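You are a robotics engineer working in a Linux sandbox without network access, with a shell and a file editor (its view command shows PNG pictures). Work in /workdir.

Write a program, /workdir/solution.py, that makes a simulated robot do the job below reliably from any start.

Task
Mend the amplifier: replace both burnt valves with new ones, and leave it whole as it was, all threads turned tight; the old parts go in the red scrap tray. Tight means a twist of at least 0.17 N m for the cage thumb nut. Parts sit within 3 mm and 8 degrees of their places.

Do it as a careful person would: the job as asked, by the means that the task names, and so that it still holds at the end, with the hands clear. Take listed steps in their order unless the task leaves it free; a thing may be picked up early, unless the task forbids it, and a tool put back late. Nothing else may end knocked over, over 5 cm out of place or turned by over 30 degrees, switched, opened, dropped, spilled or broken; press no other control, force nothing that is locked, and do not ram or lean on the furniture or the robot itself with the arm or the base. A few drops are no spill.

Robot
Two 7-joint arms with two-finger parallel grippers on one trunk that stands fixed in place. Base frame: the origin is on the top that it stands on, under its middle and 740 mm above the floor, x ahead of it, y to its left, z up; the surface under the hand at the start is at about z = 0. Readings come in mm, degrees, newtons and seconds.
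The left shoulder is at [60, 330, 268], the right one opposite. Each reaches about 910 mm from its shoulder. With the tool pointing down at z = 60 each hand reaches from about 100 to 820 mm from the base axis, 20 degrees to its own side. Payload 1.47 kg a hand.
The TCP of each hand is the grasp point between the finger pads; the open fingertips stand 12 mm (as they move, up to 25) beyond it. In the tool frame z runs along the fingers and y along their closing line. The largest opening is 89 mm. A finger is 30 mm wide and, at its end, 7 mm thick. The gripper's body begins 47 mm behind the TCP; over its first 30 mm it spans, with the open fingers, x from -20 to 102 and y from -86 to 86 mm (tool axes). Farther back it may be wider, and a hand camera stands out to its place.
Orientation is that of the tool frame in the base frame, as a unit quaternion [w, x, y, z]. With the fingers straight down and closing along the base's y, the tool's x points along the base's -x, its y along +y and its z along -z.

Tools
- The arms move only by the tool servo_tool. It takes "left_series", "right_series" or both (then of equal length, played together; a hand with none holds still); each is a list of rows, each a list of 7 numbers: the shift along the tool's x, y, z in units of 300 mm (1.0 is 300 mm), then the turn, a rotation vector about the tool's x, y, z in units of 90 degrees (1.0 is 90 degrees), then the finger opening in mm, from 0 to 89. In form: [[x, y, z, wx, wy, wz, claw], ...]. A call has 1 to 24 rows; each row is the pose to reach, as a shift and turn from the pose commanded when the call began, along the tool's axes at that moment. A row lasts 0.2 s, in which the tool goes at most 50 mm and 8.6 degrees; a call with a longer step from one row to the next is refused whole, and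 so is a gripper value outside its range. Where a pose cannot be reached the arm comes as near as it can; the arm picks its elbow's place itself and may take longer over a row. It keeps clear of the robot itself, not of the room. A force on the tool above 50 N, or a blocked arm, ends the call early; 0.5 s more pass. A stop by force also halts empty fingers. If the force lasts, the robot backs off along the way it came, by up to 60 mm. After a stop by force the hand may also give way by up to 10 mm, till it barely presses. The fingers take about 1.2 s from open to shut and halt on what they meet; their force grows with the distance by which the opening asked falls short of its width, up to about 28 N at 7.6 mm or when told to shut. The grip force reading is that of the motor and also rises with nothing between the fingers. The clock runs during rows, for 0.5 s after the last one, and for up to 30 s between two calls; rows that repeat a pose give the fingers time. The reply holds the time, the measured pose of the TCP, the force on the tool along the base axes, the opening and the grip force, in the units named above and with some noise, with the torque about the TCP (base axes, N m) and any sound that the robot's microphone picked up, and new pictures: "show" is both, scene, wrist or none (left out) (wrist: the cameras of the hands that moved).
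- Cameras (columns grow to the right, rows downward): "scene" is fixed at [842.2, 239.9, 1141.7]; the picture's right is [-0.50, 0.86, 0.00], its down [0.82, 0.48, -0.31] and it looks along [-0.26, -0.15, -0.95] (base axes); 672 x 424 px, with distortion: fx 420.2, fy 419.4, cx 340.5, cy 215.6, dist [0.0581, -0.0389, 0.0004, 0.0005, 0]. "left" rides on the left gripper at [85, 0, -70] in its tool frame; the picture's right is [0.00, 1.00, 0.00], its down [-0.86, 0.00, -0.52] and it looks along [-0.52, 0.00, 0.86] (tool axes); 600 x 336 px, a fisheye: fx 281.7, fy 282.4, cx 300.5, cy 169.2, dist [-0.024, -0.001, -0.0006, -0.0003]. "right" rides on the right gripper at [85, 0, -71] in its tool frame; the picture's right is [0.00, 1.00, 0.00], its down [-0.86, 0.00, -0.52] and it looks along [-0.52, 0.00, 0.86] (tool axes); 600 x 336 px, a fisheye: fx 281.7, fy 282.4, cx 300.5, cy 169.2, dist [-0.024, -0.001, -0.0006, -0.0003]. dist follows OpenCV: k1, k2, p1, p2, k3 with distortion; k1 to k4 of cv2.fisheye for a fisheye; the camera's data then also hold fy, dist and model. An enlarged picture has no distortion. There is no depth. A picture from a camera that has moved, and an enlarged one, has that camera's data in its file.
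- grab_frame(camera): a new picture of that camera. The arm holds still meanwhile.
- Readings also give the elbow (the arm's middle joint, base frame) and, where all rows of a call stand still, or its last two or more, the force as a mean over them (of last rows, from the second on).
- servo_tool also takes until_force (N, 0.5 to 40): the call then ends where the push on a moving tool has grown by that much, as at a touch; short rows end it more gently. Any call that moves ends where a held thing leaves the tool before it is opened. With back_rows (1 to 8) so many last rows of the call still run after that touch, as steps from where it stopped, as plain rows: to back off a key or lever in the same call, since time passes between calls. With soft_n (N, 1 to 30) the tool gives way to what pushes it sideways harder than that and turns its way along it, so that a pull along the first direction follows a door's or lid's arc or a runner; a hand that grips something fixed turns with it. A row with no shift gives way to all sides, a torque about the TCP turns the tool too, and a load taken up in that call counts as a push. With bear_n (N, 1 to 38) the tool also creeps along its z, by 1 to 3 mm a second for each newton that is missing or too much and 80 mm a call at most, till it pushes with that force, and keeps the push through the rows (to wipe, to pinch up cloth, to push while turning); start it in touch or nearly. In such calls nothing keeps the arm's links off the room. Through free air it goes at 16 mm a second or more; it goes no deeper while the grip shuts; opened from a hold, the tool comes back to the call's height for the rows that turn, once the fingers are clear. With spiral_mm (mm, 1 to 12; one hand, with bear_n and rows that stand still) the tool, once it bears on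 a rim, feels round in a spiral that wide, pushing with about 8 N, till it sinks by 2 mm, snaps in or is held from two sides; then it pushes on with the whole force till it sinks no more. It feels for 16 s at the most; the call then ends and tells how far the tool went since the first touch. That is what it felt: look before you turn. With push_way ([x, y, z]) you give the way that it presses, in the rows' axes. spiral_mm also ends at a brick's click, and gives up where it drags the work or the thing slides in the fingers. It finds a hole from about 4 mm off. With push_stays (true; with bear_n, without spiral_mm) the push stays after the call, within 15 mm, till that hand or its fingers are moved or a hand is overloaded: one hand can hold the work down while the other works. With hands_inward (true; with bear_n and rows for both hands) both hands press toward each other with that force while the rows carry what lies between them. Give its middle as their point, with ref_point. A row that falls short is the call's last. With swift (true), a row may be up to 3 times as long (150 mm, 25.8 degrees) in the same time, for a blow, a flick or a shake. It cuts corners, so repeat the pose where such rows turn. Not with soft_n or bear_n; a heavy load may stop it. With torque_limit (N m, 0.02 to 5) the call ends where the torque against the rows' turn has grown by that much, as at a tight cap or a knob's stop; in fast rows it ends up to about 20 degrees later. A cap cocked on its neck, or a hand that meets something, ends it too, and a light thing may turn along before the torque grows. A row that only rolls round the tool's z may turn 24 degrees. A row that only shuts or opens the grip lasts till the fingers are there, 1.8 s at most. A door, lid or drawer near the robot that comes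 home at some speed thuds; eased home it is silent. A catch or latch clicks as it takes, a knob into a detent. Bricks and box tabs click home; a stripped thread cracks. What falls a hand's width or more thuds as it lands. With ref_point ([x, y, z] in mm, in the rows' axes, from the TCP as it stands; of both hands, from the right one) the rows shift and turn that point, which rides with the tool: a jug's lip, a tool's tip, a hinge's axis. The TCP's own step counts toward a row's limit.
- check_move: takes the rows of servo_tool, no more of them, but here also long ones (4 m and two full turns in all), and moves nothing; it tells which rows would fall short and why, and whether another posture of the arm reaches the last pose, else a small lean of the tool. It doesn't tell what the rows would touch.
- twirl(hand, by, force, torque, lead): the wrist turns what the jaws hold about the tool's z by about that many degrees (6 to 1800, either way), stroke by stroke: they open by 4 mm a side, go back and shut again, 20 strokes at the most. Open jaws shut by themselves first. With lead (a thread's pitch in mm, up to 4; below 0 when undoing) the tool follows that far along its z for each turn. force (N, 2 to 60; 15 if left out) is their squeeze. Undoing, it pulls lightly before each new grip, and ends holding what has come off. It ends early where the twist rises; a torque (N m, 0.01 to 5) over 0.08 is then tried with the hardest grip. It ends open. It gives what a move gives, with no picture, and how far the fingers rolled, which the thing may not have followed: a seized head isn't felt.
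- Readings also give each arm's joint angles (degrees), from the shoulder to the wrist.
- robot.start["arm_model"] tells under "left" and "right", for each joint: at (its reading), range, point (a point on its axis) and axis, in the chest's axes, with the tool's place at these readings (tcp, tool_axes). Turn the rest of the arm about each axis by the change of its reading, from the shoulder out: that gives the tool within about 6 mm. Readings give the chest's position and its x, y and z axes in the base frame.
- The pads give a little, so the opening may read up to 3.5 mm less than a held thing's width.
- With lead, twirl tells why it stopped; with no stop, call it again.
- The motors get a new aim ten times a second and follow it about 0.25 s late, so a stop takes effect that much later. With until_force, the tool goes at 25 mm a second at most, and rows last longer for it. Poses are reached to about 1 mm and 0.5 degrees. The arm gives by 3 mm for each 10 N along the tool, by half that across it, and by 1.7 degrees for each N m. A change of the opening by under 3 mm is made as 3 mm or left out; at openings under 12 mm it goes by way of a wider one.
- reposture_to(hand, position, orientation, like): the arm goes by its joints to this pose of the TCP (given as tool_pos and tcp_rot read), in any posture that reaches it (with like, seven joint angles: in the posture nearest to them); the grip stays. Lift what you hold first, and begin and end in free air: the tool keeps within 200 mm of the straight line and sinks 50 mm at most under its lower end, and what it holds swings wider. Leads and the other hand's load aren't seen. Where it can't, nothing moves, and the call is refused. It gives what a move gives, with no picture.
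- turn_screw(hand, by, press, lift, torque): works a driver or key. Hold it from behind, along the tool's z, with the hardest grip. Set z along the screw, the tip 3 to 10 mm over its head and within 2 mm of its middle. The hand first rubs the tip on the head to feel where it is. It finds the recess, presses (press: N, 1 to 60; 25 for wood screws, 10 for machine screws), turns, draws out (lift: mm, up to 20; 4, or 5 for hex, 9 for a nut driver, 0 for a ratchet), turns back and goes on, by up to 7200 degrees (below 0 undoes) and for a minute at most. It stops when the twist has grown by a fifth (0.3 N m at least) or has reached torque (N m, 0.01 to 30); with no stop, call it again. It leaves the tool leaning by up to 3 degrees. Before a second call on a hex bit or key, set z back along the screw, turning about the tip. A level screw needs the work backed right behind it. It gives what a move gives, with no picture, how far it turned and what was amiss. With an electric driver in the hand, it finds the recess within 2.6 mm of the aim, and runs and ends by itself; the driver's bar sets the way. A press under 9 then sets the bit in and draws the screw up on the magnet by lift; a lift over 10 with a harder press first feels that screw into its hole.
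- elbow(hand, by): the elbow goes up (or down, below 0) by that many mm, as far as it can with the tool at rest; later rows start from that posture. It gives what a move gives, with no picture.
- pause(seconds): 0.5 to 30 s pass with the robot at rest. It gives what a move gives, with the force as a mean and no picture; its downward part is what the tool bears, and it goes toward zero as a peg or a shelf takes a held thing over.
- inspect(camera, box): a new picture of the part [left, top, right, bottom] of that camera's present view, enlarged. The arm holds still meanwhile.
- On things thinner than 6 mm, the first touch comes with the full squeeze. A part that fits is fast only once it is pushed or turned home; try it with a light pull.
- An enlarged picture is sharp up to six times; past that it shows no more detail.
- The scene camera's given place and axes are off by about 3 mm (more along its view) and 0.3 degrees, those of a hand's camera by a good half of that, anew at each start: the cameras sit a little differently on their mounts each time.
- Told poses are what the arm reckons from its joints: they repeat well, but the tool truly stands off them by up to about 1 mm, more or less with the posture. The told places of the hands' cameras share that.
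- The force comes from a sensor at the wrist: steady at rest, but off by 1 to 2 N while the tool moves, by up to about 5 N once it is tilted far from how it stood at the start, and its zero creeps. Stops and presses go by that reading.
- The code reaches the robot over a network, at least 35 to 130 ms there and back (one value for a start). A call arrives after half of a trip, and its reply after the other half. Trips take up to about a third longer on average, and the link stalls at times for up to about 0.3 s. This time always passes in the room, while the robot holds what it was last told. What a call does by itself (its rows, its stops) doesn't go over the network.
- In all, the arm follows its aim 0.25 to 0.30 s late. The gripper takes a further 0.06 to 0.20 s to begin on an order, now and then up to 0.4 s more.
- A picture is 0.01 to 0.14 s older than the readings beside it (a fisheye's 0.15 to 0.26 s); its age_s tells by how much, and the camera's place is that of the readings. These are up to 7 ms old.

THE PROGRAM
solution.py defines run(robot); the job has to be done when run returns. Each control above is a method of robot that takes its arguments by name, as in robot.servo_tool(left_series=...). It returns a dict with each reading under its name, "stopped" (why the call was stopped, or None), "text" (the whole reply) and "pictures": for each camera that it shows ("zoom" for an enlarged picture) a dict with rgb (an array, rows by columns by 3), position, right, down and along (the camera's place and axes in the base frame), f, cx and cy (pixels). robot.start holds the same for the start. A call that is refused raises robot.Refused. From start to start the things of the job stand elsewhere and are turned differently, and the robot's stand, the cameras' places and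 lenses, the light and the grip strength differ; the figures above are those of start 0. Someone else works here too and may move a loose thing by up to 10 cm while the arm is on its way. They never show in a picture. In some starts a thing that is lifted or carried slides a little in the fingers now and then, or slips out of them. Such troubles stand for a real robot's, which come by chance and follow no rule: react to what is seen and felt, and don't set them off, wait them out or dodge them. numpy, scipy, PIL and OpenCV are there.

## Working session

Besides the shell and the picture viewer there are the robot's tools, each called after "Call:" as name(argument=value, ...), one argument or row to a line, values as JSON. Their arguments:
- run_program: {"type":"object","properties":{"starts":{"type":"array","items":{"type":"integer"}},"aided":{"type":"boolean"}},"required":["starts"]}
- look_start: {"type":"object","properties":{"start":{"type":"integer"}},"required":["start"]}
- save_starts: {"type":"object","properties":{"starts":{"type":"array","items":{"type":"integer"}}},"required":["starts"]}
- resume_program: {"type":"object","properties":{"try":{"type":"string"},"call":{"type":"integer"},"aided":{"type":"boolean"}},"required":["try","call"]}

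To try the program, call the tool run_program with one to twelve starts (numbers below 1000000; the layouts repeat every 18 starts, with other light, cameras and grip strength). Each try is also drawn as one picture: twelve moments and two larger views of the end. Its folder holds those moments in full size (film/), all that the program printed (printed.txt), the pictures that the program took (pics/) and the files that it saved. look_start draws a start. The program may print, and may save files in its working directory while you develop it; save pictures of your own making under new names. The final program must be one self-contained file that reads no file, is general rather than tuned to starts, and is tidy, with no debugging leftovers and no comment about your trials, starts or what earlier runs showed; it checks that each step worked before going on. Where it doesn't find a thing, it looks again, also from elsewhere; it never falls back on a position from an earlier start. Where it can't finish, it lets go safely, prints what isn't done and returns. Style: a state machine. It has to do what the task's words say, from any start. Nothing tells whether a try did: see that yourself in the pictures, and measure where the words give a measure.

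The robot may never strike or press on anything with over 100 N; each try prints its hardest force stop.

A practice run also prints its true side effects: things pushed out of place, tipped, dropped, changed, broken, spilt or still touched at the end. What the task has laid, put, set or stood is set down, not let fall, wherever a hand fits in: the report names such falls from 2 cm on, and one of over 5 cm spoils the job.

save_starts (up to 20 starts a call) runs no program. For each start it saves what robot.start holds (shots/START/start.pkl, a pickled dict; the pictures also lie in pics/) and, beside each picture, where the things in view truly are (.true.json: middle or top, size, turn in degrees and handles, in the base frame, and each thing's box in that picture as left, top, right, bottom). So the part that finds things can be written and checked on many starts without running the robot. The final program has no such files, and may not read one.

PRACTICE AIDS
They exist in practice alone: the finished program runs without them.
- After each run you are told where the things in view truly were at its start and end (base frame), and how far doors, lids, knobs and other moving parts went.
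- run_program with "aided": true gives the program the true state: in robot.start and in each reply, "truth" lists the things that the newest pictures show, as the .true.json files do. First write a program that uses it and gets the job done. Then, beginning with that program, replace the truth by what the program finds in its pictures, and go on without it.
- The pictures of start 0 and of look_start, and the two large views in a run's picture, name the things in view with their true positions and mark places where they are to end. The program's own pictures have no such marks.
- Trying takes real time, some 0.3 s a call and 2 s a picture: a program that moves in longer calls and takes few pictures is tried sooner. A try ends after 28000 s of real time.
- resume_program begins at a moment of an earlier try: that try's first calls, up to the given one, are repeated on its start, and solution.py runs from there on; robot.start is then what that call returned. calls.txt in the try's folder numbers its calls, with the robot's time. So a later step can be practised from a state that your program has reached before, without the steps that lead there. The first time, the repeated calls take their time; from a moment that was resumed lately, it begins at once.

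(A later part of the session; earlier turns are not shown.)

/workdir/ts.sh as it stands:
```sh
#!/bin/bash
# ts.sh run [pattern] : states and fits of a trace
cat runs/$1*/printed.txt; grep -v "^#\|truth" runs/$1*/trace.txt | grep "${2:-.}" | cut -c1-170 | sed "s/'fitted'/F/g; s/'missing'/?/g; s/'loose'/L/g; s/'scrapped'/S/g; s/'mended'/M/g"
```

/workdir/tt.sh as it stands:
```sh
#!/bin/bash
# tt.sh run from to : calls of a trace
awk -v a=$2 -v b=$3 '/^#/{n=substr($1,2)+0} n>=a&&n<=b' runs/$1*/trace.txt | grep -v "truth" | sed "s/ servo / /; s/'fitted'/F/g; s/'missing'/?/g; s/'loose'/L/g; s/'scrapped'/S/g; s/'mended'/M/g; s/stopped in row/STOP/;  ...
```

Call:
run_program(
  starts=[108,109,110,111,112,113,114,115,116,117,118,119],
  aided=true,
)

```text
start 108: the program ran to its end; ended at 713 s after 343 calls; force stops 0; side effects: none; picture: runs/029_start108/film.png
truly, at the start (base frame, mm): amplifier chassis middle [532.0, 168.0, 77.0], turned 88.0 degrees; valve cage middle [525.0, 169.0, 96.0], turned 88.0 degrees; new valve middle [510.0, -165.0, 16.0], turned -17.0 degrees; new valve middle [666.0, -52.0, 15.0], turned 9.0 degrees; cage thumb nut middle [523.0, 101.0, 149.0], turned 88.0 degrees; cage thumb nut middle [527.0, 237.0, 149.0], turned 88.0 degrees; burnt valve middle [524.0, 143.0, 84.0], turned 88.0 degrees; burnt valve middle [526.0, 195.0, 84.0], turned 88.0 degrees; red scrap tray top [653.0, 496.0, 3.0], turned 113.0 degrees; amplifier leaflet middle [263.0, 140.0, 133.0], turned 81.0 degrees; green band t-shirt middle [461.0, -444.0, 46.0], its own corners (two of the hem, then the upper outer ends) [[363.0, -401.0, 2.0], [395.0, -420.0, 1.0], [365.0, -484.0, 30.0], [365.0, -469.0, 4.0]], the middle of its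 top edge [520.0, -465.0, 79.0], 13% lying open
truly, at the end (base frame, mm): amplifier chassis middle [532.0, 168.0, 77.0], turned 88.0 degrees; valve cage middle [525.0, 169.0, 96.0], turned 88.0 degrees; new valve middle [526.0, 194.0, 84.0], turned 88.0 degrees; new valve middle [525.0, 142.0, 84.0], turned 88.0 degrees; cage thumb nut middle [523.0, 100.0, 149.0], turned -81.0 degrees; cage thumb nut middle [527.0, 236.0, 149.0], turned -71.0 degrees; burnt valve middle [695.0, 475.0, 19.0], turned -39.0 degrees; burnt valve middle [662.0, 508.0, 19.0], turned -26.0 degrees; red scrap tray top [653.0, 496.0, 3.0], turned 113.0 degrees; green band t-shirt middle [461.0, -444.0, 46.0], its own corners (two of the hem, then the upper outer ends) [[363.0, -401.0, 2.0], [395.0, -420.0, 1.0], [365.0, -484.0, 30.0], [365.0, -469.0, 4.0]], the middle of its top edge [520.0, -465.0, 79.0], 13% lying open; orange jack plug middle [398.0, 546.0, 16.0], turned 1.0 degrees; orange jack plug middle [364.0, 546.0, 16.0], turned 0.0 degrees; amplifier leaflet middle [263.0, 140.0, 133.0], turned 81.0 degrees; blue jack plug middle [324.0, 546.0, 16.0], turned 178.0 degrees; blue jack plug middle [290.0, 546.0, 16.0], turned 1.0 degrees; pink jack plug middle [250.0, 546.0, 16.0], turned 178.0 degrees
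The amplifier is mended.

start 109: the program ran to its end; ended at 671 s after 330 calls; force stops 0; side effects: none; picture: runs/029_start109/film.png
truly, at the start (base frame, mm): amplifier chassis middle [621.0, 130.0, 77.0], turned 58.0 degrees; valve cage middle [615.0, 133.0, 96.0], turned 58.0 degrees; new valve middle [673.0, -112.0, 15.0], turned 22.0 degrees; new valve middle [691.0, -235.0, 15.0], turned -13.0 degrees; cage thumb nut middle [579.0, 76.0, 149.0], turned 58.0 degrees; cage thumb nut middle [651.0, 191.0, 149.0], turned 58.0 degrees; burnt valve middle [629.0, 155.0, 84.0], turned 58.0 degrees; red scrap tray top [689.0, 432.0, 3.0], turned 85.0 degrees; amplifier leaflet middle [281.0, 25.0, 133.0], turned 95.0 degrees; orange jack plug middle [364.0, 496.0, 16.0], turned 0.0 degrees; blue jack plug middle [324.0, 496.0, 16.0], turned 178.0 degrees; orange jack plug middle [398.0, 496.0, 16.0], turned 1.0 degrees; blue jack plug middle [290.0, 496.0, 16.0], turned 1.0 degrees; pink jack plug middle [250.0, 496.0, 16.0], turned 178.0 degrees; pink jack plug middle [216.0, 496.0, 16.0], turned 1.0 degrees; yellow jack plug middle [176.0, 496.0, 16.0], turned 1.0 degrees
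truly, at the end (base frame, mm): amplifier chassis middle [621.0, 130.0, 77.0], turned 58.0 degrees; valve cage middle [616.0, 133.0, 96.0], turned 58.0 degrees; new valve middle [602.0, 111.0, 84.0], turned 58.0 degrees; new valve middle [629.0, 155.0, 84.0], turned 58.0 degrees; cage thumb nut middle [579.0, 76.0, 149.0], turned -104.0 degrees; cage thumb nut middle [651.0, 191.0, 149.0], turned -70.0 degrees; burnt valve middle [707.0, 434.0, 19.0], turned -73.0 degrees; burnt valve middle [628.0, 417.0, 19.0], turned -135.0 degrees; red scrap tray top [689.0, 432.0, 3.0], turned 85.0 degrees; green band t-shirt middle [461.0, -494.0, 46.0], its own corners (two of the hem, then the upper outer ends) [[363.0, -451.0, 2.0], [395.0, -470.0, 1.0], [365.0, -534.0, 30.0], [365.0, -519.0, 4.0]], the middle of its top edge [520.0, -515.0, 79.0], 13% lying open; orange jack plug middle [398.0, 496.0, 16.0], turned 1.0 degrees; orange jack plug middle [364.0, 496.0, 16.0], turned 0.0 degrees; blue jack plug middle [324.0, 496.0, 16.0], turned 178.0 degrees; blue jack plug middle [290.0, 496.0, 16.0], turned 1.0 degrees; pink jack plug middle [250.0, 496.0, 16.0], turned 178.0 degrees; pink jack plug middle [216.0, 496.0, 16.0], turned 1.0 degrees
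The amplifier is mended.

start 110: the program ran to its end; ended at 657 s after 328 calls; force stops 0; side effects: none; picture: runs/029_start110/film.png
truly, at the start (base frame, mm): amplifier chassis middle [568.0, 88.0, 77.0], turned 102.0 degrees; valve cage middle [562.0, 87.0, 96.0], turned 102.0 degrees; new valve middle [523.0, -355.0, 16.0], turned 41.0 degrees; new valve middle [583.0, -237.0, 54.0], turned 80.0 degrees; cage thumb nut middle [576.0, 21.0, 149.0], turned 102.0 degrees; cage thumb nut middle [548.0, 154.0, 149.0], turned 102.0 degrees; burnt valve middle [568.0, 62.0, 84.0], turned 102.0 degrees; burnt valve middle [557.0, 113.0, 84.0], turned 102.0 degrees; red scrap tray top [575.0, 415.0, 3.0], turned 71.0 degrees; amplifier leaflet middle [213.0, -21.0, 133.0], turned 93.0 degrees; valve block middle [576.0, -274.0, 12.0], turned 80.0 degrees
truly, at the end (base frame, mm): amplifier chassis middle [569.0, 88.0, 77.0], turned 102.0 degrees; valve cage middle [563.0, 87.0, 96.0], turned 102.0 degrees; new valve middle [568.0, 62.0, 84.0], turned 102.0 degrees; new valve middle [557.0, 113.0, 84.0], turned 102.0 degrees; cage thumb nut middle [577.0, 21.0, 149.0], turned -72.0 degrees; cage thumb nut middle [548.0, 154.0, 149.0], turned -68.0 degrees; burnt valve middle [592.0, 412.0, 18.0], turned -45.0 degrees; burnt valve middle [528.0, 425.0, 19.0], turned 28.0 degrees; red scrap tray top [575.0, 415.0, 3.0], turned 71.0 degrees; green band t-shirt middle [412.0, -544.0, 46.0], its own corners (two of the hem, then the upper outer ends) [[313.0, -501.0, 2.0], [345.0, -519.0, 1.0], [315.0, -583.0, 30.0], [315.0, -569.0, 4.0]], the middle of its top edge [470.0, -565.0, 79.0], 13% lying open; orange jack plug middle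 [348.0, 446.0, 16.0], turned 1.0 degrees; orange jack plug middle [314.0, 446.0, 16.0], turned 0.0 degrees; blue jack plug middle [274.0, 446.0, 16.0], turned 178.0 degrees; red scrap tray middle [575.0, 415.0, 15.0], turned 71.0 degrees; valve block middle [577.0, -273.0, 12.0], turned 80.0 degrees; blue jack plug middle [240.0, 446.0, 16.0], turned 1.0 degrees
The amplifier is mended.

start 111: the program ran to its end; ended at 624 s after 300 calls; force stops 0; side effects: none; picture: runs/029_start111/film.png
truly, at the start (base frame, mm): amplifier chassis middle [495.0, 59.0, 77.0], turned 112.0 degrees; valve cage middle [489.0, 57.0, 96.0], turned 112.0 degrees; new valve middle [608.0, -277.0, 54.0], turned 85.0 degrees; new valve middle [517.0, -187.0, 16.0], turned -98.0 degrees; cage thumb nut middle [514.0, -6.0, 149.0], turned 112.0 degrees; cage thumb nut middle [464.0, 120.0, 149.0], turned 112.0 degrees; burnt valve middle [498.0, 33.0, 84.0], turned 112.0 degrees; burnt valve middle [479.0, 81.0, 84.0], turned 112.0 degrees; red scrap tray top [615.0, 391.0, 3.0], turned 94.0 degrees; amplifier leaflet middle [217.0, -19.0, 133.0], turned 86.0 degrees; valve block middle [611.0, -240.0, 12.0], turned 85.0 degrees
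truly, at the end (base frame, mm): amplifier chassis middle [495.0, 59.0, 77.0], turned 112.0 degrees; valve cage middle [489.0, 57.0, 96.0], turned 112.0 degrees; new valve middle [480.0, 81.0, 84.0], turned 112.0 degrees; new valve middle [499.0, 33.0, 84.0], turned 112.0 degrees; cage thumb nut middle [514.0, -6.0, 149.0], turned -56.0 degrees; cage thumb nut middle [464.0, 120.0, 149.0], turned -92.0 degrees; burnt valve middle [633.0, 378.0, 18.0], turned -55.0 degrees; burnt valve middle [600.0, 403.0, 19.0], turned -51.0 degrees; red scrap tray top [615.0, 391.0, 3.0], turned 94.0 degrees; green band t-shirt middle [411.0, -544.0, 46.0], its own corners (two of the hem, then the upper outer ends) [[313.0, -501.0, 2.0], [345.0, -520.0, 1.0], [315.0, -584.0, 30.0], [315.0, -569.0, 4.0]], the middle of its top edge [470.0, -565.0, 79.0], 13% lying open; orange jack plug middle [348.0, 446.0, 16.0], turned 1.0 degrees; orange jack plug middle [314.0, 446.0, 16.0], turned 0.0 degrees; blue jack plug middle [274.0, 446.0, 16.0], turned 178.0 degrees; blue jack plug middle [240.0, 446.0, 16.0], turned 1.0 degrees; red scrap tray middle [615.0, 391.0, 15.0], turned 94.0 degrees; orange patch cord middle [331.0, 564.0, 12.0]
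The amplifier is mended.

start 112: the program ran to its end; ended at 642 s after 325 calls; force stops 0; side effects: none; picture: runs/029_start112/film.png
truly, at the start (base frame, mm): amplifier chassis middle [502.0, 38.0, 77.0], turned 85.0 degrees; valve cage middle [495.0, 39.0, 96.0], turned 85.0 degrees; new valve middle [685.0, -267.0, 15.0], turned 175.0 degrees; new valve middle [624.0, -250.0, 54.0], turned 87.0 degrees; cage thumb nut middle [489.0, -29.0, 149.0], turned 85.0 degrees; cage thumb nut middle [502.0, 106.0, 149.0], turned 85.0 degrees; burnt valve middle [493.0, 13.0, 84.0], turned 85.0 degrees; burnt valve middle [498.0, 65.0, 84.0], turned 85.0 degrees; red scrap tray top [609.0, 380.0, 3.0], turned 96.0 degrees; amplifier leaflet middle [281.0, -77.0, 133.0], turned 92.0 degrees
truly, at the end (base frame, mm): amplifier chassis middle [502.0, 38.0, 77.0], turned 85.0 degrees; valve cage middle [494.0, 38.0, 96.0], turned 85.0 degrees; new valve middle [493.0, 13.0, 84.0], turned 85.0 degrees; new valve middle [498.0, 65.0, 84.0], turned 85.0 degrees; cage thumb nut middle [489.0, -29.0, 149.0], turned -54.0 degrees; cage thumb nut middle [502.0, 107.0, 149.0], turned -54.0 degrees; burnt valve middle [662.0, 380.0, 18.0], turned 169.0 degrees; burnt valve middle [578.0, 382.0, 19.0], turned 120.0 degrees; red scrap tray top [609.0, 380.0, 3.0], turned 96.0 degrees; orange jack plug middle [398.0, 396.0, 16.0], turned 1.0 degrees; orange jack plug middle [364.0, 396.0, 16.0], turned 0.0 degrees; blue jack plug middle [324.0, 396.0, 16.0], turned 178.0 degrees; blue jack plug middle [290.0, 396.0, 16.0], turned 1.0 degrees; orange patch cord middle [381.0, 514.0, 12.0]; green band t-shirt middle [461.0, -594.0, 46.0], its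 own corners (two of the hem, then the upper outer ends) [[363.0, -551.0, 2.0], [395.0, -570.0, 1.0], [365.0, -634.0, 30.0], [365.0, -619.0, 4.0]], the middle of its top edge [520.0, -615.0, 79.0], 13% lying open; pink jack plug middle [250.0, 396.0, 16.0], turned 178.0 degrees
The amplifier is mended.

start 113: the program ran to its end; ended at 652 s after 323 calls; force stops 0; side effects: none; picture: runs/029_start113/film.png
truly, at the start (base frame, mm): amplifier chassis middle [569.0, 65.0, 77.0], turned 65.0 degrees; valve cage middle [564.0, 68.0, 96.0], turned 65.0 degrees; new valve middle [580.0, -267.0, 54.0], turned 90.0 degrees; new valve middle [634.0, -249.0, 16.0], turned 161.0 degrees; cage thumb nut middle [535.0, 6.0, 149.0], turned 65.0 degrees; cage thumb nut middle [592.0, 130.0, 149.0], turned 65.0 degrees; burnt valve middle [553.0, 44.0, 84.0], turned 65.0 degrees; burnt valve middle [574.0, 91.0, 84.0], turned 65.0 degrees; red scrap tray top [590.0, 374.0, 3.0], turned 79.0 degrees; amplifier leaflet middle [236.0, 110.0, 133.0], turned 92.0 degrees; orange jack plug middle [348.0, 446.0, 16.0], turned 1.0 degrees; orange jack plug middle [314.0, 446.0, 16.0], turned 0.0 degrees; blue jack plug middle [274.0, 446.0, 16.0], turned 178.0 degrees; blue jack plug middle [240.0, 446.0, 16.0], turned 1.0 degrees
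truly, at the end (base frame, mm): amplifier chassis middle [569.0, 65.0, 77.0], turned 65.0 degrees; valve cage middle [564.0, 68.0, 96.0], turned 65.0 degrees; new valve middle [574.0, 92.0, 84.0], turned 65.0 degrees; new valve middle [553.0, 44.0, 84.0], turned 66.0 degrees; cage thumb nut middle [535.0, 6.0, 149.0], turned -128.0 degrees; cage thumb nut middle [592.0, 130.0, 149.0], turned -133.0 degrees; burnt valve middle [607.0, 404.0, 19.0], turned 2.0 degrees; burnt valve middle [574.0, 370.0, 19.0], turned -24.0 degrees; red scrap tray top [590.0, 374.0, 3.0], turned 79.0 degrees; green band t-shirt middle [411.0, -544.0, 46.0], its own corners (two of the hem, then the upper outer ends) [[313.0, -501.0, 2.0], [345.0, -520.0, 1.0], [315.0, -584.0, 30.0], [315.0, -569.0, 4.0]], the middle of its top edge [470.0, -565.0, 79.0], 13% lying open; orange jack plug middle [348.0, 446.0, 16.0], turned 1.0 degrees; orange jack plug middle [314.0, 446.0, 16.0], turned 0.0 degrees; blue jack plug middle [274.0, 446.0, 16.0], turned 178.0 degrees; red scrap tray middle [590.0, 374.0, 15.0], turned 79.0 degrees; blue jack plug middle [240.0, 446.0, 16.0], turned 1.0 degrees; orange patch cord middle [331.0, 564.0, 12.0]
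The amplifier is mended.

start 114: the program ran to its end; ended at 928 s after 507 calls; force stops 0; side effects: none; picture: runs/029_start114/film.png
truly, at the start (base frame, mm): amplifier chassis middle [585.0, 65.0, 77.0], turned 98.0 degrees; valve cage middle [579.0, 64.0, 96.0], turned 98.0 degrees; new valve middle [596.0, -294.0, 54.0], turned 87.0 degrees; new valve middle [601.0, -220.0, 54.0], turned 87.0 degrees; cage thumb nut middle [588.0, -3.0, 149.0], turned 98.0 degrees; cage thumb nut middle [569.0, 131.0, 149.0], turned 98.0 degrees; burnt valve middle [582.0, 38.0, 84.0], turned 98.0 degrees; burnt valve middle [575.0, 90.0, 84.0], turned 98.0 degrees; red scrap tray top [612.0, 372.0, 3.0], turned 96.0 degrees; amplifier leaflet middle [221.0, 31.0, 133.0], turned 105.0 degrees
truly, at the end (base frame, mm): amplifier chassis middle [585.0, 65.0, 77.0], turned 98.0 degrees; valve cage middle [578.0, 64.0, 96.0], turned 98.0 degrees; new valve middle [583.0, 39.0, 84.0], turned 98.0 degrees; new valve middle [576.0, 90.0, 84.0], turned 98.0 degrees; cage thumb nut middle [588.0, -3.0, 149.0], turned -135.0 degrees; cage thumb nut middle [569.0, 132.0, 149.0], turned -63.0 degrees; burnt valve middle [636.0, 334.0, 18.0], turned 130.0 degrees; burnt valve middle [590.0, 378.0, 19.0], turned -49.0 degrees; red scrap tray top [612.0, 372.0, 3.0], turned 96.0 degrees; green band t-shirt middle [412.0, -544.0, 46.0], its own corners (two of the hem, then the upper outer ends) [[313.0, -501.0, 2.0], [345.0, -519.0, 1.0], [315.0, -583.0, 30.0], [315.0, -569.0, 4.0]], the middle of its top edge [470.0, -565.0, 79.0], 13% lying open; orange jack plug middle [348.0, 446.0, 16.0], turned 1.0 degrees; orange jack plug middle [314.0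, 446.0, 16.0], turned 0.0 degrees; blue jack plug middle [274.0, 446.0, 16.0], turned 179.0 degrees; blue jack plug middle [240.0, 446.0, 16.0], turned 1.0 degrees; red scrap tray middle [612.0, 372.0, 15.0], turned 96.0 degrees; orange patch cord middle [331.0, 564.0, 12.0]
park: the thumb nut has slipped out of the left hand
search_table: the left hand was stopped: stopped in row 10 (left hand): the arm was blocked (upper arm on something outside); the commanded pose is now the measured one
The amplifier is mended.

start 115: the program ran to its end; ended at 662 s after 325 calls; force stops 0; side effects: none; picture: runs/029_start115/film.png
truly, at the start (base frame, mm): amplifier chassis middle [541.0, 87.0, 77.0], turned 136.0 degrees; valve cage middle [537.0, 83.0, 96.0], turned 136.0 degrees; new valve middle [654.0, -309.0, 15.0], turned -76.0 degrees; new valve middle [458.0, -209.0, 16.0], turned -50.0 degrees; cage thumb nut middle [585.0, 35.0, 149.0], turned 136.0 degrees; cage thumb nut middle [488.0, 130.0, 149.0], turned 136.0 degrees; burnt valve middle [555.0, 65.0, 84.0], turned 136.0 degrees; burnt valve middle [518.0, 101.0, 84.0], turned 136.0 degrees; red scrap tray top [552.0, 415.0, 3.0], turned 92.0 degrees; amplifier leaflet middle [226.0, 91.0, 133.0], turned 92.0 degrees; valve block middle [619.0, -215.0, 12.0], turned 125.0 degrees
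truly, at the end (base frame, mm): amplifier chassis middle [541.0, 87.0, 77.0], turned 136.0 degrees; valve cage middle [537.0, 83.0, 96.0], turned 135.0 degrees; new valve middle [518.0, 101.0, 84.0], turned 136.0 degrees; new valve middle [555.0, 65.0, 84.0], turned 136.0 degrees; cage thumb nut middle [585.0, 35.0, 148.0], turned -37.0 degrees; cage thumb nut middle [488.0, 130.0, 149.0], turned -28.0 degrees; burnt valve middle [589.0, 399.0, 19.0], turned 110.0 degrees; burnt valve middle [526.0, 407.0, 19.0], turned 136.0 degrees; red scrap tray top [552.0, 415.0, 3.0], turned 92.0 degrees; green band t-shirt middle [412.0, -544.0, 46.0], its own corners (two of the hem, then the upper outer ends) [[313.0, -501.0, 2.0], [345.0, -519.0, 1.0], [315.0, -583.0, 30.0], [315.0, -569.0, 4.0]], the middle of its top edge [470.0, -565.0, 79.0], 13% lying open; orange jack plug middle [348.0, 446.0, 16.0], turned 1.0 degrees; orange jack plug middle [314.0, 446.0, 16.0], turned 0.0 degrees; red scrap tray middle [552.0, 415.0, 15.0], turned 92.0 degrees; blue jack plug middle [274.0, 446.0, 16.0], turned 178.0 degrees; blue jack plug middle [240.0, 446.0, 16.0], turned 1.0 degrees; orange patch cord middle [331.0, 564.0, 12.0]
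The amplifier is mended.

start 116: the program ran to its end; ended at 637 s after 309 calls; force stops 0; side effects: none; picture: runs/029_start116/film.png
truly, at the start (base frame, mm): amplifier chassis middle [463.0, 96.0, 77.0], turned 89.0 degrees; valve cage middle [456.0, 96.0, 96.0], turned 89.0 degrees; new valve middle [545.0, -296.0, 54.0], turned 95.0 degrees; new valve middle [659.0, -199.0, 15.0], turned -90.0 degrees; cage thumb nut middle [455.0, 28.0, 149.0], turned 89.0 degrees; cage thumb nut middle [457.0, 164.0, 149.0], turned 89.0 degrees; burnt valve middle [456.0, 70.0, 84.0], turned 89.0 degrees; burnt valve middle [456.0, 122.0, 84.0], turned 89.0 degrees; red scrap tray top [559.0, 403.0, 3.0], turned 90.0 degrees; amplifier leaflet middle [167.0, 6.0, 133.0], turned 91.0 degrees; orange jack plug middle [298.0, 446.0, 16.0], turned 1.0 degrees; orange jack plug middle [264.0, 446.0, 16.0], turned 0.0 degrees
truly, at the end (base frame, mm): amplifier chassis middle [463.0, 96.0, 77.0], turned 89.0 degrees; valve cage middle [457.0, 97.0, 96.0], turned 89.0 degrees; new valve middle [457.0, 122.0, 84.0], turned 89.0 degrees; new valve middle [456.0, 70.0, 84.0], turned 89.0 degrees; cage thumb nut middle [455.0, 28.0, 149.0], turned -81.0 degrees; cage thumb nut middle [457.0, 164.0, 149.0], turned -84.0 degrees; burnt valve middle [606.0, 401.0, 19.0], turned 10.0 degrees; burnt valve middle [536.0, 393.0, 19.0], turned -6.0 degrees; red scrap tray top [559.0, 403.0, 3.0], turned 90.0 degrees; green band t-shirt middle [362.0, -544.0, 46.0], its own corners (two of the hem, then the upper outer ends) [[263.0, -501.0, 2.0], [295.0, -519.0, 1.0], [265.0, -583.0, 30.0], [265.0, -569.0, 4.0]], the middle of its top edge [420.0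, -565.0, 79.0], 13% lying open; orange jack plug middle [298.0, 446.0, 16.0], turned 1.0 degrees; red scrap tray middle [559.0, 403.0, 15.0], turned 90.0 degrees; orange jack plug middle [264.0, 446.0, 16.0], turned 0.0 degrees; valve block middle [542.0, -259.0, 12.0], turned 95.0 degrees; blue jack plug middle [224.0, 446.0, 16.0], turned 178.0 degrees; orange patch cord middle [281.0, 564.0, 12.0]
The amplifier is mended.

start 117: the program ran to its end; ended at 672 s after 329 calls; force stops 0; side effects: none; picture: runs/029_start117/film.png
truly, at the start (base frame, mm): amplifier chassis middle [522.0, 124.0, 77.0], turned 74.0 degrees; valve cage middle [515.0, 125.0, 96.0], turned 74.0 degrees; new valve middle [650.0, -261.0, 54.0], turned 98.0 degrees; new valve middle [713.0, -220.0, 16.0], turned -9.0 degrees; cage thumb nut middle [497.0, 60.0, 149.0], turned 74.0 degrees; cage thumb nut middle [534.0, 191.0, 149.0], turned 74.0 degrees; burnt valve middle [508.0, 100.0, 84.0], turned 74.0 degrees; burnt valve middle [522.0, 151.0, 84.0], turned 74.0 degrees; red scrap tray top [680.0, 431.0, 3.0], turned 87.0 degrees; amplifier leaflet middle [269.0, 163.0, 133.0], turned 87.0 degrees; green band t-shirt middle [461.0, -494.0, 46.0], its own corners (two of the hem, then the upper outer ends) [[363.0, -451.0, 2.0], [395.0, -470.0, 1.0], [365.0, -534.0, 30.0], [365.0, -519.0, 4.0]], the middle of its top edge [520.0, -515.0, 79.0], 13% lying open; valve block middle [645.0, -225.0, 12.0], turned 98.0 degrees
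truly, at the end (base frame, mm): amplifier chassis middle [522.0, 124.0, 77.0], turned 74.0 degrees; valve cage middle [516.0, 126.0, 96.0], turned 75.0 degrees; new valve middle [522.0, 150.0, 84.0], turned 74.0 degrees; new valve middle [509.0, 100.0, 84.0], turned 74.0 degrees; cage thumb nut middle [497.0, 60.0, 149.0], turned -93.0 degrees; cage thumb nut middle [534.0, 191.0, 149.0], turned -101.0 degrees; burnt valve middle [726.0, 425.0, 18.0], turned -1.0 degrees; burnt valve middle [651.0, 434.0, 19.0], turned -118.0 degrees; red scrap tray top [680.0, 431.0, 3.0], turned 87.0 degrees; green band t-shirt middle [461.0, -494.0, 46.0], its own corners (two of the hem, then the upper outer ends) [[363.0, -451.0, 2.0], [395.0, -470.0, 1.0], [365.0, -534.0, 30.0], [365.0, -519.0, 4.0]], the middle of its top edge [520.0, -515.0, 79.0], 13% lying open; orange jack plug middle [398.0, 496.0, 16.0], turned 1.0 degrees; orange jack plug middle [364.0, 496.0, 16.0], turned 0.0 degrees; amplifier leaflet middle [276.0, 162.0, 133.0], turned 87.0 degrees; blue jack plug middle [324.0, 496.0, 16.0], turned 178.0 degrees; blue jack plug middle [290.0, 496.0, 16.0], turned 1.0 degrees; pink jack plug middle [250.0, 496.0, 16.0], turned 178.0 degrees
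scrap: the left hand was stopped: stopped in row 21 (left hand): the arm was blocked (upper arm on something outside); the commanded pose is now the measured one
The amplifier is mended.

start 118: the program ran to its end; ended at 1096 s after 644 calls; force stops 0; side effects: none; picture: runs/029_start118/film.png
truly, at the start (base frame, mm): amplifier chassis middle [503.0, 77.0, 77.0], turned 68.0 degrees; valve cage middle [497.0, 79.0, 96.0], turned 68.0 degrees; new valve middle [643.0, -323.0, 15.0], turned -29.0 degrees; new valve middle [491.0, -335.0, 15.0], turned -72.0 degrees; cage thumb nut middle [472.0, 16.0, 149.0], turned 68.0 degrees; cage thumb nut middle [522.0, 142.0, 149.0], turned 68.0 degrees; burnt valve middle [487.0, 55.0, 84.0], turned 68.0 degrees; burnt valve middle [506.0, 103.0, 84.0], turned 68.0 degrees; red scrap tray top [518.0, 426.0, 3.0], turned 82.0 degrees; amplifier leaflet middle [231.0, 126.0, 133.0], turned 93.0 degrees; orange jack plug middle [348.0, 446.0, 16.0], turned 1.0 degrees; orange jack plug middle [314.0, 446.0, 16.0], turned 0.0 degrees; blue jack plug middle [274.0, 446.0, 16.0], turned 178.0 degrees; blue jack plug middle [240.0, 446.0, 16.0], turned 1.0 degrees; red scrap tray middle [518.0, 426.0, 15.0], turned 82.0 degrees
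truly, at the end (base frame, mm): amplifier chassis middle [503.0, 77.0, 77.0], turned 68.0 degrees; valve cage middle [497.0, 79.0, 96.0], turned -112.0 degrees; new valve middle [506.0, 102.0, 84.0], turned 70.0 degrees; new valve middle [488.0, 55.0, 85.0], turned 68.0 degrees; cage thumb nut middle [397.0, 245.0, 6.0], turned 172.0 degrees; cage thumb nut middle [412.0, 107.0, 12.0], turned 136.0 degrees; burnt valve middle [560.0, 409.0, 19.0], turned 134.0 degrees; burnt valve middle [500.0, 420.0, 19.0], turned 141.0 degrees; red scrap tray top [518.0, 426.0, 3.0], turned 82.0 degrees; valve block middle [599.0, -241.0, 12.0], turned 83.0 degrees; green band t-shirt middle [411.0, -544.0, 46.0], its own corners (two of the hem, then the upper outer ends) [[313.0, -501.0, 2.0], [345.0, -520.0, 1.0], [315.0, -584.0, 30.0], [315.0, -569.0, 4.0]], the middle of its top edge [470.0, -565.0, 79.0], 13% lying open
fetch_part: the cage lies where the hand cannot take it
fetch_part: the cage lies where the hand cannot take it
fetch_part: the cage lies where the hand cannot take it
fetch_part: the cage lies where the hand cannot take it
fit_nut: the thumb nut has slipped out of the left hand
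search_table: the thumb nut is not found
search_table: the thumb nut is not found

start 119: the program ran to its end; ended at 658 s after 341 calls; force stops 0; side effects: none; picture: runs/029_start119/film.png
truly, at the start (base frame, mm): amplifier chassis middle [475.0, 80.0, 77.0], turned 92.0 degrees; valve cage middle [469.0, 80.0, 96.0], turned 92.0 degrees; new valve middle [544.0, -262.0, 54.0], turned 79.0 degrees; new valve middle [558.0, -189.0, 54.0], turned 79.0 degrees; cage thumb nut middle [471.0, 12.0, 149.0], turned 92.0 degrees; cage thumb nut middle [467.0, 148.0, 149.0], turned 92.0 degrees; burnt valve middle [470.0, 54.0, 84.0], turned 92.0 degrees; burnt valve middle [468.0, 106.0, 84.0], turned 92.0 degrees; red scrap tray top [581.0, 387.0, 3.0], turned 104.0 degrees; amplifier leaflet middle [222.0, 22.0, 133.0], turned 75.0 degrees; valve block middle [551.0, -226.0, 12.0], turned 79.0 degrees
truly, at the end (base frame, mm): amplifier chassis middle [476.0, 80.0, 77.0], turned 92.0 degrees; valve cage middle [469.0, 79.0, 96.0], turned -89.0 degrees; new valve middle [470.0, 54.0, 84.0], turned 92.0 degrees; new valve middle [469.0, 106.0, 84.0], turned 92.0 degrees; cage thumb nut middle [471.0, 12.0, 149.0], turned -60.0 degrees; cage thumb nut middle [467.0, 148.0, 148.0], turned -74.0 degrees; burnt valve middle [599.0, 344.0, 19.0], turned 115.0 degrees; burnt valve middle [589.0, 400.0, 19.0], turned -41.0 degrees; red scrap tray top [581.0, 387.0, 3.0], turned 104.0 degrees; green band t-shirt middle [412.0, -544.0, 46.0], its own corners (two of the hem, then the upper outer ends) [[313.0, -501.0, 2.0], [345.0, -519.0, 1.0], [315.0, -583.0, 30.0], [315.0, -569.0, 4.0]], the middle of its top edge [470.0, -565.0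, 79.0], 13% lying open; orange jack plug middle [348.0, 446.0, 16.0], turned 1.0 degrees; orange jack plug middle [314.0, 446.0, 16.0], turned 0.0 degrees; blue jack plug middle [274.0, 446.0, 16.0], turned 178.0 degrees; red scrap tray middle [581.0, 387.0, 15.0], turned 104.0 degrees; blue jack plug middle [240.0, 446.0, 16.0], turned 1.0 degrees; valve block middle [551.0, -226.0, 12.0], turned 79.0 degrees
The amplifier is mended.
```

```bash
cd /workdir; for s in 108 109 110 111 112 113 114 115 116 117 118 119; do echo "$s: $(tail -2 runs/029_start$s/trace.txt | grep '==' | cut -c1-50) leant: $(grep -c leant runs/029_start$s/trace.txt) $(grep -o 'the [a-z ]* leant on something, up to [0-9]* N' runs/029_start$s/trace.txt | sed 's/leant on something, up to//' | tr '\n' ';') $(grep -o 'hardest press[^:]*: [0-9]* N' runs/029_start$s/trace.txt | tail -1)"; done; ./ts.sh 029_start119 "==" | cut -c1-60 | tr '\n' ' ' | sed 's/real [0-9]*s [^=]*//g'
```

```text
108: == report (call 343) real 2083s ['mended', 'mended leant: 0  
109: == report (call 330) real 1866s ['mended', 'mended leant: 0  
110: == report (call 328) real 1885s ['mended', 'mended leant: 0  
111: == report (call 300) real 1729s ['mended', 'mended leant: 0  
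112: == report (call 325) real 1790s ['mended', 'mended leant: 0  
113: == report (call 323) real 1842s ['mended', 'mended leant: 0  
114: == report (call 507) real 2362s ['mended', 'mended leant: 4 the left upper arm  52 N;the left upper arm  21 N;the left upper arm  21 N;the left upper arm  20 N; hardest press of base, trunk or arm so far: 50 N
115: == report (call 325) real 1855s ['mended', 'mended leant: 0  
116: == report (call 309) real 1883s ['mended', 'mended leant: 0  
117: == report (call 329) real 1872s ['mended', 'mended leant: 3 the left upper arm  57 N;the left upper arm  13 N;the left upper arm  6 N; hardest press of base, trunk or arm so far: 56 N
118:  leant: 1 the left upper arm  5 N; 
119: == report (call 341) real 2013s ['mended', 'mended leant: 0  
The amplifier is mended. == survey (call 0) == measure (call 10) == undo_nut (call 20) == park (call 40) == undo_nut (call 46) == park (call 66) == lift_cage (call 72) == park (call 79) == pull_valve (call 85) == scrap (call 92) == check_tray (call 100) == pull_valve (call 102) == scrap (call 109) == check_tray (call 117) == search_seats (call 119) == search_block (call 119) == fetch_standing (call 128) == plug (call 142) == check_seat (call 159) == fetch_standing (call 160) == plug (call 174) == check_seat (call 190) == fetch_part (call 191) == search_seats (call 194) == search_near (call 194) == fetch_part (call 202) == fit_cage (call 209) == check_seat (call 220) == fetch_part (call 221) == fit_nut (call 228) == screw_down (call 235) == check_seat (call 293) == fetch_part (call 294) == fit_nut (call 300) == screw_down (call 308) == check_seat (call 338) == finish (call 339) == report (call 341) 
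```

```bash
cd /workdir; ./ts.sh 029_start118 "==\|SETB\|likely" | cut -c1-150 | sed 's/real [0-9]*s //' | tail -75
```

```text
== roll_away (call 180) [L, L, L, S, S, M, L]
== find_again (call 191) [L, L, L, S, S, M, L]
== fetch_lying (call 195) [L, L, L, S, S, M, L]
== pick_up (call 195) [L, L, L, S, S, M, L]
== hand_over (call 202) [L, L, L, S, S, M, 'held']
== plug (call 218) [L, L, L, S, S, M, 'held']
== check_seat (call 234) [L, L, L, S, S, M, M]
== fetch_part (call 235) [L, L, L, S, S, M, M]
!! SETBACK fetch_part
== recover (call 235) [L, L, L, S, S, M, M]
== survey (call 238) [L, L, ?, S, S, M, M]
== search_seats (call 248) [L, L, ?, S, S, M, M]
== search_near (call 248) [L, L, ?, S, S, M, M]
      likely cage [[326, -167, 0], [358, -163, 0], [294, -163, 0], [314, -139, 0], [386, -175, 0], [266, -175, 0], [270, -143, 0], [378, -139, 0]]
== measure (call 259) [L, L, L, S, S, M, M]
== fetch_part (call 267) [L, L, L, S, S, M, M]
!! SETBACK fetch_part
== recover (call 267) [L, L, L, S, S, M, M]
== survey (call 269) [L, L, ?, S, S, M, M]
== search_seats (call 279) [L, L, ?, S, S, M, M]
== search_near (call 279) [L, L, ?, S, S, M, M]
      likely cage [[326, -166, 0], [358, -166, 0], [294, -166, 0], [338, -138, 0], [306, -138, 0], [386, -178, 0], [262, -166, 0], [378, -142, 0]]
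== measure (call 290) [L, L, L, S, S, M, M]
== fetch_part (call 298) [L, L, L, S, S, M, M]
!! SETBACK fetch_part
== recover (call 298) [L, L, L, S, S, M, M]
== survey (call 300) [L, L, ?, S, S, M, M]
== search_seats (call 310) [L, L, ?, S, S, M, M]
== search_near (call 310) [L, L, ?, S, S, M, M]
      likely cage [[326, -170, 0], [298, -158, 0], [358, -166, 0], [338, -142, 0], [386, -178, 0], [270, -170, 0], [378, -142, 0], [250, -146, 0]]
== measure (call 322) [L, L, L, S, S, M, M]
== fetch_part (call 330) [L, L, L, S, S, M, M]
!! SETBACK fetch_part
== recover (call 330) [L, L, L, S, S, M, M]
== survey (call 332) [L, L, ?, S, S, M, M]
== search_seats (call 343) [L, L, ?, S, S, M, M]
== search_near (call 343) [L, L, ?, S, S, M, M]
      likely cage [[330, -166, 0], [298, -166, 0], [358, -154, 0], [386, -166, 0], [314, -138, 0], [354, -186, 0], [266, -166, 0], [318, -194, 0]]
== measure (call 354) [L, L, L, S, S, M, M]
== fetch_part (call 362) [L, L, L, S, S, M, M]
== fit_cage (call 369) [L, L, 'held', S, S, M, M]
== check_seat (call 377) [L, L, M, S, S, M, M]
== fetch_part (call 378) [L, L, M, S, S, M, M]
== fit_nut (call 385) ['held', L, M, S, S, M, M]
!! SETBACK fit_nut
== recover (call 386) [?, L, M, S, S, M, M]
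== survey (call 388) [?, L, M, S, S, M, M]
== search_seats (call 399) [?, L, M, S, S, M, M]
== search_near (call 399) [?, L, M, S, S, M, M]
      likely nut [[413, 106, 0], [560, 115, 50], [500, -14, 50]]
== search_table (call 415) [?, L, M, S, S, M, M]
      likely nut [[412, 110, 0], [511, 146, 142], [520, -7, 50]]
      likely nut [[554, 92, 50], [476, 263, 0], [452, 218, 0], [578, 110, 50], [446, 188, 0], [536, 38, 50], [479, 197, 50], [557, 62, 50]]
      likely nut [[319, 283, 23], [319, 253, 23], [307, 514, 0], [355, 505, 0], [307, 556, 0]]
      likely nut []
      likely nut [[520, 3, 50], [502, 60, 142]]
      likely nut [[608, -207, 23], [599, -276, 23], [539, 21, 50], [554, 51, 50], [524, -6, 50], [458, 45, 142]]
      likely nut []
      likely nut [[599, -278, 23], [608, -209, 23]]
!! SETBACK search_table
== recover (call 519) [?, L, M, S, S, M, M]
== survey (call 521) [?, L, M, S, S, M, M]
== search_seats (call 531) [?, L, M, S, S, M, M]
== search_near (call 531) [?, L, M, S, S, M, M]
      likely nut [[413, 106, 0], [560, 112, 50], [497, -14, 50]]
== search_table (call 547) [?, L, M, S, S, M, M]
      likely nut [[412, 110, 0], [520, -7, 50]]
      likely nut [[554, 92, 50], [476, 263, 0], [446, 203, 0], [536, 38, 50], [461, 230, 0], [479, 197, 50], [578, 110, 50], [446, 125, 50]]
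      likely nut [[355, 505, 0]]
      likely nut [[554, 436, 3]]
      likely nut [[520, 6, 50], [508, 60, 142]]
      likely nut [[605, -198, 23], [599, -276, 23], [539, 24, 50], [554, 51, 50], [524, -3, 50], [464, 45, 142]]
      likely nut []
      likely nut [[599, -278, 23], [608, -209, 23]]
!! SETBACK search_table
```

```bash
cd /workdir; ./tt.sh 029_start119 233 293 170 | sed 's/: the torque.*//' | cut -c1-150 | awk 'NR<8 || NR>16'
```

```text
#233 t=435.9 (1r) inspe left
     fit fit_nut stud_outline sup 0.92 seen 1.00 moved [0.1, 0.4, 0.0] 0.0deg -> [466.6,147.7,142.5] yaw 91.6 z[-0.0,-0.0,1.0]
#234 t=437.0 (3r) l[2] [467.0,147.0,186.8] F[1.2,0.4,0.0] T[-0.06,0.18,0.0] op 23.1/28.1 j[-19,-4,42,169]
#235 t=438.8 (7r) l[8] [467.3,147.0,176.3] F[0.9,0.4,0.3] T[-0.07,0.18,0.01] op 23.1/27.7 j[-19,-2,43,170] until_force=3 STOP 6 : FORCE
== screw_down (call 235) real 1241s ['started', L, M, S, S, M, M]
#236 t=439.5 (3r) l[1] [467.3,147.0,176.3] F[1.0,0.5,0.3] T[-0.09,0.18,-0.01] op 23.1/27.5 j[-19,-2,43,170]
#237 t=443.9 (22r) l[15] [467.1,147.5,174.9] F[1.3,1.9,-0.3] T[-0.08,0.14,0.0] op 23.1/27.6 j[-5,-2,29,-167] torque_limit=0.13
#247 t=479.6 (9r) l[16] [466.7,147.0,172.7] F[0.8,1.2,0.1] T[-0.14,0.1,0.0] op 32.7/0.1 j[7,-2,17,172]
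#248 t=480.8 (4r) l[1] [466.8,147.2,172.7] F[1.8,2.7,0.3] T[-0.06,0.1,0.02] op 23.1/28.3 j[7,-2,17,171]
#249 t=484.5 (20r) l[15] [466.8,147.4,171.5] F[1.8,3.4,0.2] T[-0.11,0.08,0.04] op 23.1/27.7 j[12,-1,12,-167] torque_limit=0.13
#250 t=488.6 (10r) l[16] [466.8,147.0,171.9] F[0.9,0.8,0.1] T[-0.1,0.13,0.0] op 32.4/0.0 j[9,-1,16,172]
#251 t=490.0 (5r) l[1] [467.0,147.2,171.9] F[0.9,1.2,0.1] T[-0.08,0.08,0.02] op 24.9/28.0 j[9,-1,16,171]
#252 t=494.0 (18r) l[15] [467.2,147.5,170.7] F[2.5,3.2,0.1] T[-0.22,0.15,0.02] op 24.9/27.7 j[13,-1,11,-167] torque_limit=0.13
#253 t=498.1 (9r) l[16] [467.0,146.8,171.5] F[0.7,0.7,0.2] T[-0.11,0.09,-0.01] op 32.7/0.1 j[9,-1,15,172]
#254 t=499.3 (4r) l[1] [467.1,147.0,171.5] F[0.9,0.8,0.1] T[-0.09,0.1,0.0] op 23.1/27.8 j[9,-1,15,171]
#255 t=501.4 (10r) l[15] [466.2,147.4,170.8] F[0.4,0.4,0.2] T[-0.07,0.05,-0.07] op 24.0/27.6 j[11,-1,13,25] torque_limit=0.13 STOP 8 
#256 t=502.6 (5r) l[14] [466.5,147.4,170.9] F[1.1,1.1,-0.1] T[0.01,0.05,0.04] op 23.1/27.5 j[11,-1,13,19] torque_limit=0.18 STOP 3 
#257 t=503.5 (4r) l[14] [466.5,147.4,170.8] F[1.0,0.7,0.1] T[0.02,0.02,0.07] op 23.1/27.9 j[11,-1,13,18] torque_limit=0.29 STOP 2 
#258 t=504.4 (4r) l[14] [466.6,147.4,170.8] F[1.0,0.6,0.1] T[-0.04,0.07,0.16] op 23.7/28.2 j[11,-1,13,16] torque_limit=0.32 STOP 2 
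#259 t=508.5 (17r) l[14] [466.7,148.0,170.6] F[0.6,0.9,0.2] T[-0.12,0.11,0.13] op 24.9/27.8 j[12,-1,12,-53] torque_limit=0.41000000000000003
#260 t=512.3 (15r) l[14] [466.9,147.5,170.5] F[1.3,0.7,0.1] T[-0.16,0.1,0.4] op 24.0/27.9 j[13,-1,12,-122] torque_limit=0.38
#261 t=514.6 (10r) l[9] [466.5,147.5,170.5] F[0.8,0.3,0.0] T[-0.05,0.11,0.34] op 24.0/27.5 j[13,-1,11,-167] torque_limit=0.65
#262 t=518.6 (9r) l[16] [466.6,147.7,170.5] F[1.2,1.0,-0.5] T[-0.11,0.17,0.01] op 32.7/0.0 j[9,-1,15,172]
#263 t=519.8 (4r) l[1] [466.5,147.6,170.5] F[0.5,1.0,-0.1] T[-0.06,0.08,0.12] op 24.9/28.1 j[9,-1,15,171]
#264 t=520.9 (5r) l[15] [466.6,147.6,170.9] F[0.9,0.4,0.0] T[-0.13,0.1,0.0] op 24.0/27.6 j[10,-1,14,146] torque_limit=0.13 STOP 3 
#265 t=521.7 (3r) l[14] [466.6,147.6,170.9] F[1.1,0.4,-0.3] T[-0.08,0.05,-0.02] op 24.0/27.4 j[10,-1,14,145] torque_limit=0.25 STOP 2 
#266 t=522.6 (4r) l[14] [466.6,147.6,170.8] F[1.3,0.6,-0.2] T[-0.1,0.18,0.01] op 24.0/27.7 j[10,-1,14,145] torque_limit=0.23 STOP 2 
#267 t=523.4 (4r) l[14] [466.7,147.5,170.8] F[1.0,0.4,-0.2] T[-0.1,0.04,-0.01] op 24.3/28.2 j[10,-1,14,144] torque_limit=0.26 STOP 2 
#268 t=524.3 (4r) l[14] [466.7,147.5,170.7] F[1.2,0.5,0.0] T[-0.12,0.09,-0.03] op 24.3/27.6 j[10,-1,14,143] torque_limit=0.24 STOP 2 
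#269 t=525.2 (4r) l[14] [466.7,147.5,170.7] F[1.4,0.5,-0.1] T[-0.11,0.1,-0.04] op 24.3/27.8 j[10,-1,14,141] torque_limit=0.22 STOP 2 
#270 t=526.1 (4r) l[14] [466.7,147.5,170.7] F[1.1,0.6,-0.3] T[-0.1,0.07,-0.06] op 24.3/28.1 j[10,-1,14,140] torque_limit=0.21 STOP 2 
#271 t=527.5 (4r) l[3] [466.7,147.5,170.5] F[0.6,0.9,0.0] T[-0.13,0.08,0.0] op 32.4/0.0 j[10,-1,15,172]
#272 t=528.6 (4r) l[1] [466.6,147.6,170.7] F[0.7,1.2,-0.2] T[0.01,0.02,0.13] op 24.9/27.9 j[10,-1,15,172]
#273 t=529.7 (4r) l[15] [466.6,147.6,170.7] F[1.0,0.8,0.1] T[-0.09,0.11,-0.04] op 24.3/27.3 j[10,-1,14,144] torque_limit=0.13 STOP 3 
#274 t=530.5 (4r) l[14] [466.6,147.6,170.7] F[1.2,0.5,0.0] T[-0.11,0.05,-0.01] op 24.3/28.1 j[10,-1,14,144] torque_limit=0.21 STOP 2 
#275 t=531.4 (4r) l[14] [466.6,147.6,170.7] F[1.3,0.8,0.0] T[-0.13,0.19,-0.02] op 24.3/27.7 j[10,-1,14,144] torque_limit=0.24 STOP 2 
#276 t=532.2 (4r) l[14] [466.6,147.6,170.6] F[0.8,0.7,-0.1] T[-0.09,0.07,-0.07] op 24.3/28.2 j[10,-1,14,143] torque_limit=0.23 STOP 2 
#277 t=533.0 (3r) l[14] [466.7,147.6,170.6] F[1.1,0.6,0.0] T[-0.14,0.15,-0.04] op 24.3/27.3 j[10,-1,14,143] torque_limit=0.18 STOP 2 
#278 t=533.9 (4r) l[14] [466.7,147.5,170.5] F[1.0,0.5,-0.1] T[-0.12,0.07,-0.06] op 24.3/27.9 j[10,-1,14,142] torque_limit=0.21 STOP 2 
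#279 t=534.7 (4r) l[14] [466.7,147.5,170.5] F[0.8,0.7,0.0] T[-0.12,0.09,-0.06] op 24.3/27.5 j[10,-1,14,142] torque_limit=0.19 STOP 2 
#280 t=536.1 (4r) l[3] [466.4,147.6,170.9] F[0.6,0.8,-0.2] T[-0.11,0.08,0.0] op 33.6/0.1 j[10,-2,15,172]
#281 t=537.3 (4r) l[1] [466.5,147.5,171.1] F[0.6,0.4,0.2] T[-0.02,0.03,-0.03] op 24.9/27.8 j[10,-2,14,171]
#282 t=538.3 (4r) l[15] [466.6,147.7,171.1] F[0.8,0.8,0.2] T[-0.13,0.08,0.04] op 23.7/28.2 j[10,-1,14,148] torque_limit=0.13 STOP 3 
#283 t=539.2 (3r) l[14] [466.5,147.7,171.0] F[0.7,0.9,0.0] T[-0.1,0.06,0.03] op 23.7/27.6 j[10,-1,14,148] torque_limit=0.29 STOP 2 
#284 t=540.0 (3r) l[14] [466.5,147.7,171.0] F[0.8,0.2,0.0] T[-0.09,-0.01,0.17] op 23.7/27.7 j[10,-1,14,148] torque_limit=0.28 STOP 2 
#285 t=544.2 (18r) l[14] [466.7,147.6,170.8] F[0.5,0.7,0.0] T[-0.11,0.12,0.14] op 24.9/28.2 j[11,-1,13,78] torque_limit=0.42000000000000004
#286 t=548.0 (16r) l[14] [466.6,147.6,170.7] F[0.2,0.7,0.4] T[-0.12,0.07,0.34] op 24.3/28.2 j[12,-1,12,8] torque_limit=0.39
#287 t=551.3 (13r) l[14] [466.6,148.0,170.7] F[0.8,0.7,-0.2] T[-0.17,0.23,0.07] op 24.3/27.9 j[12,-1,12,-63] torque_limit=0.5900000000000001
#288 t=552.7 (6r) l[14] [466.8,147.9,170.7] F[0.6,0.8,0.0] T[-0.05,0.13,0.06] op 23.1/27.9 j[12,-1,12,-75] torque_limit=0.32 STOP 5 
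#289 t=556.0 (8r) l[12] [466.3,147.3,170.6] F[0.7,0.9,-0.4] T[-0.14,0.1,0.02] op 32.4/0.1 j[10,-1,14,172]
#290 t=557.2 (4r) l[1] [466.6,147.6,170.7] F[1.4,1.6,0.0] T[-0.15,0.13,-0.11] op 24.9/27.7 j[10,-1,14,171]
#291 t=558.0 (3r) l[15] [466.7,147.5,170.7] F[1.5,1.2,-0.1] T[-0.11,0.07,-0.25] op 24.9/28.0 j[10,-1,14,171] torque_limit=0.13 STOP 2 
#292 t=559.5 (4r) l[1] [466.5,147.5,170.5] F[0.6,0.9,0.0] T[-0.13,0.09,0.0] op 32.7/0.1 j[10,-1,14,170]
#293 t=560.3 (2r) l[1] [465.7,148.8,215.7] F[0.9,0.9,-0.5] T[-0.13,0.13,0.01] op 32.7/0.0 j[10,-5,14,170]
== check_seat (call 293) real 1686s [M, L, M, S, S, M, M]
```

```bash
cd /workdir; for s in 108 109 110 111 112 113 114 115 116 117 119; do echo "$s: $(awk '/^== screw_down/{a=$4+0} /^== check_seat/{if(a){printf "%d calls, Tz %s; ", $4-a, last; a=0}} /torque_limit/{match($0,/T\[[^]]*\]/); split(substr($0,RSTART+2,RLENGTH-3),t,","); last=t[3]}' runs/029_start$s/trace.txt)"; done
```

```text
108: 23 calls, Tz -0.27; 22 calls, Tz -0.22; 
109: 23 calls, Tz -0.24; 23 calls, Tz -0.25; 
110: 22 calls, Tz -0.29; 23 calls, Tz -0.31; 
111: 22 calls, Tz -0.35; 24 calls, Tz -0.24; 
112: 22 calls, Tz -0.3; 26 calls, Tz -0.22; 
113: 23 calls, Tz -0.25; 26 calls, Tz -0.24; 
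114: 22 calls, Tz -0.3; 22 calls, Tz -0.3; 
115: 22 calls, Tz -0.32; 22 calls, Tz -0.29; 
116: 25 calls, Tz -0.27; 22 calls, Tz -0.34; 
117: 23 calls, Tz -0.27; 23 calls, Tz -0.26; 
119: 58 calls, Tz -0.25; 30 calls, Tz -0.25; 
```

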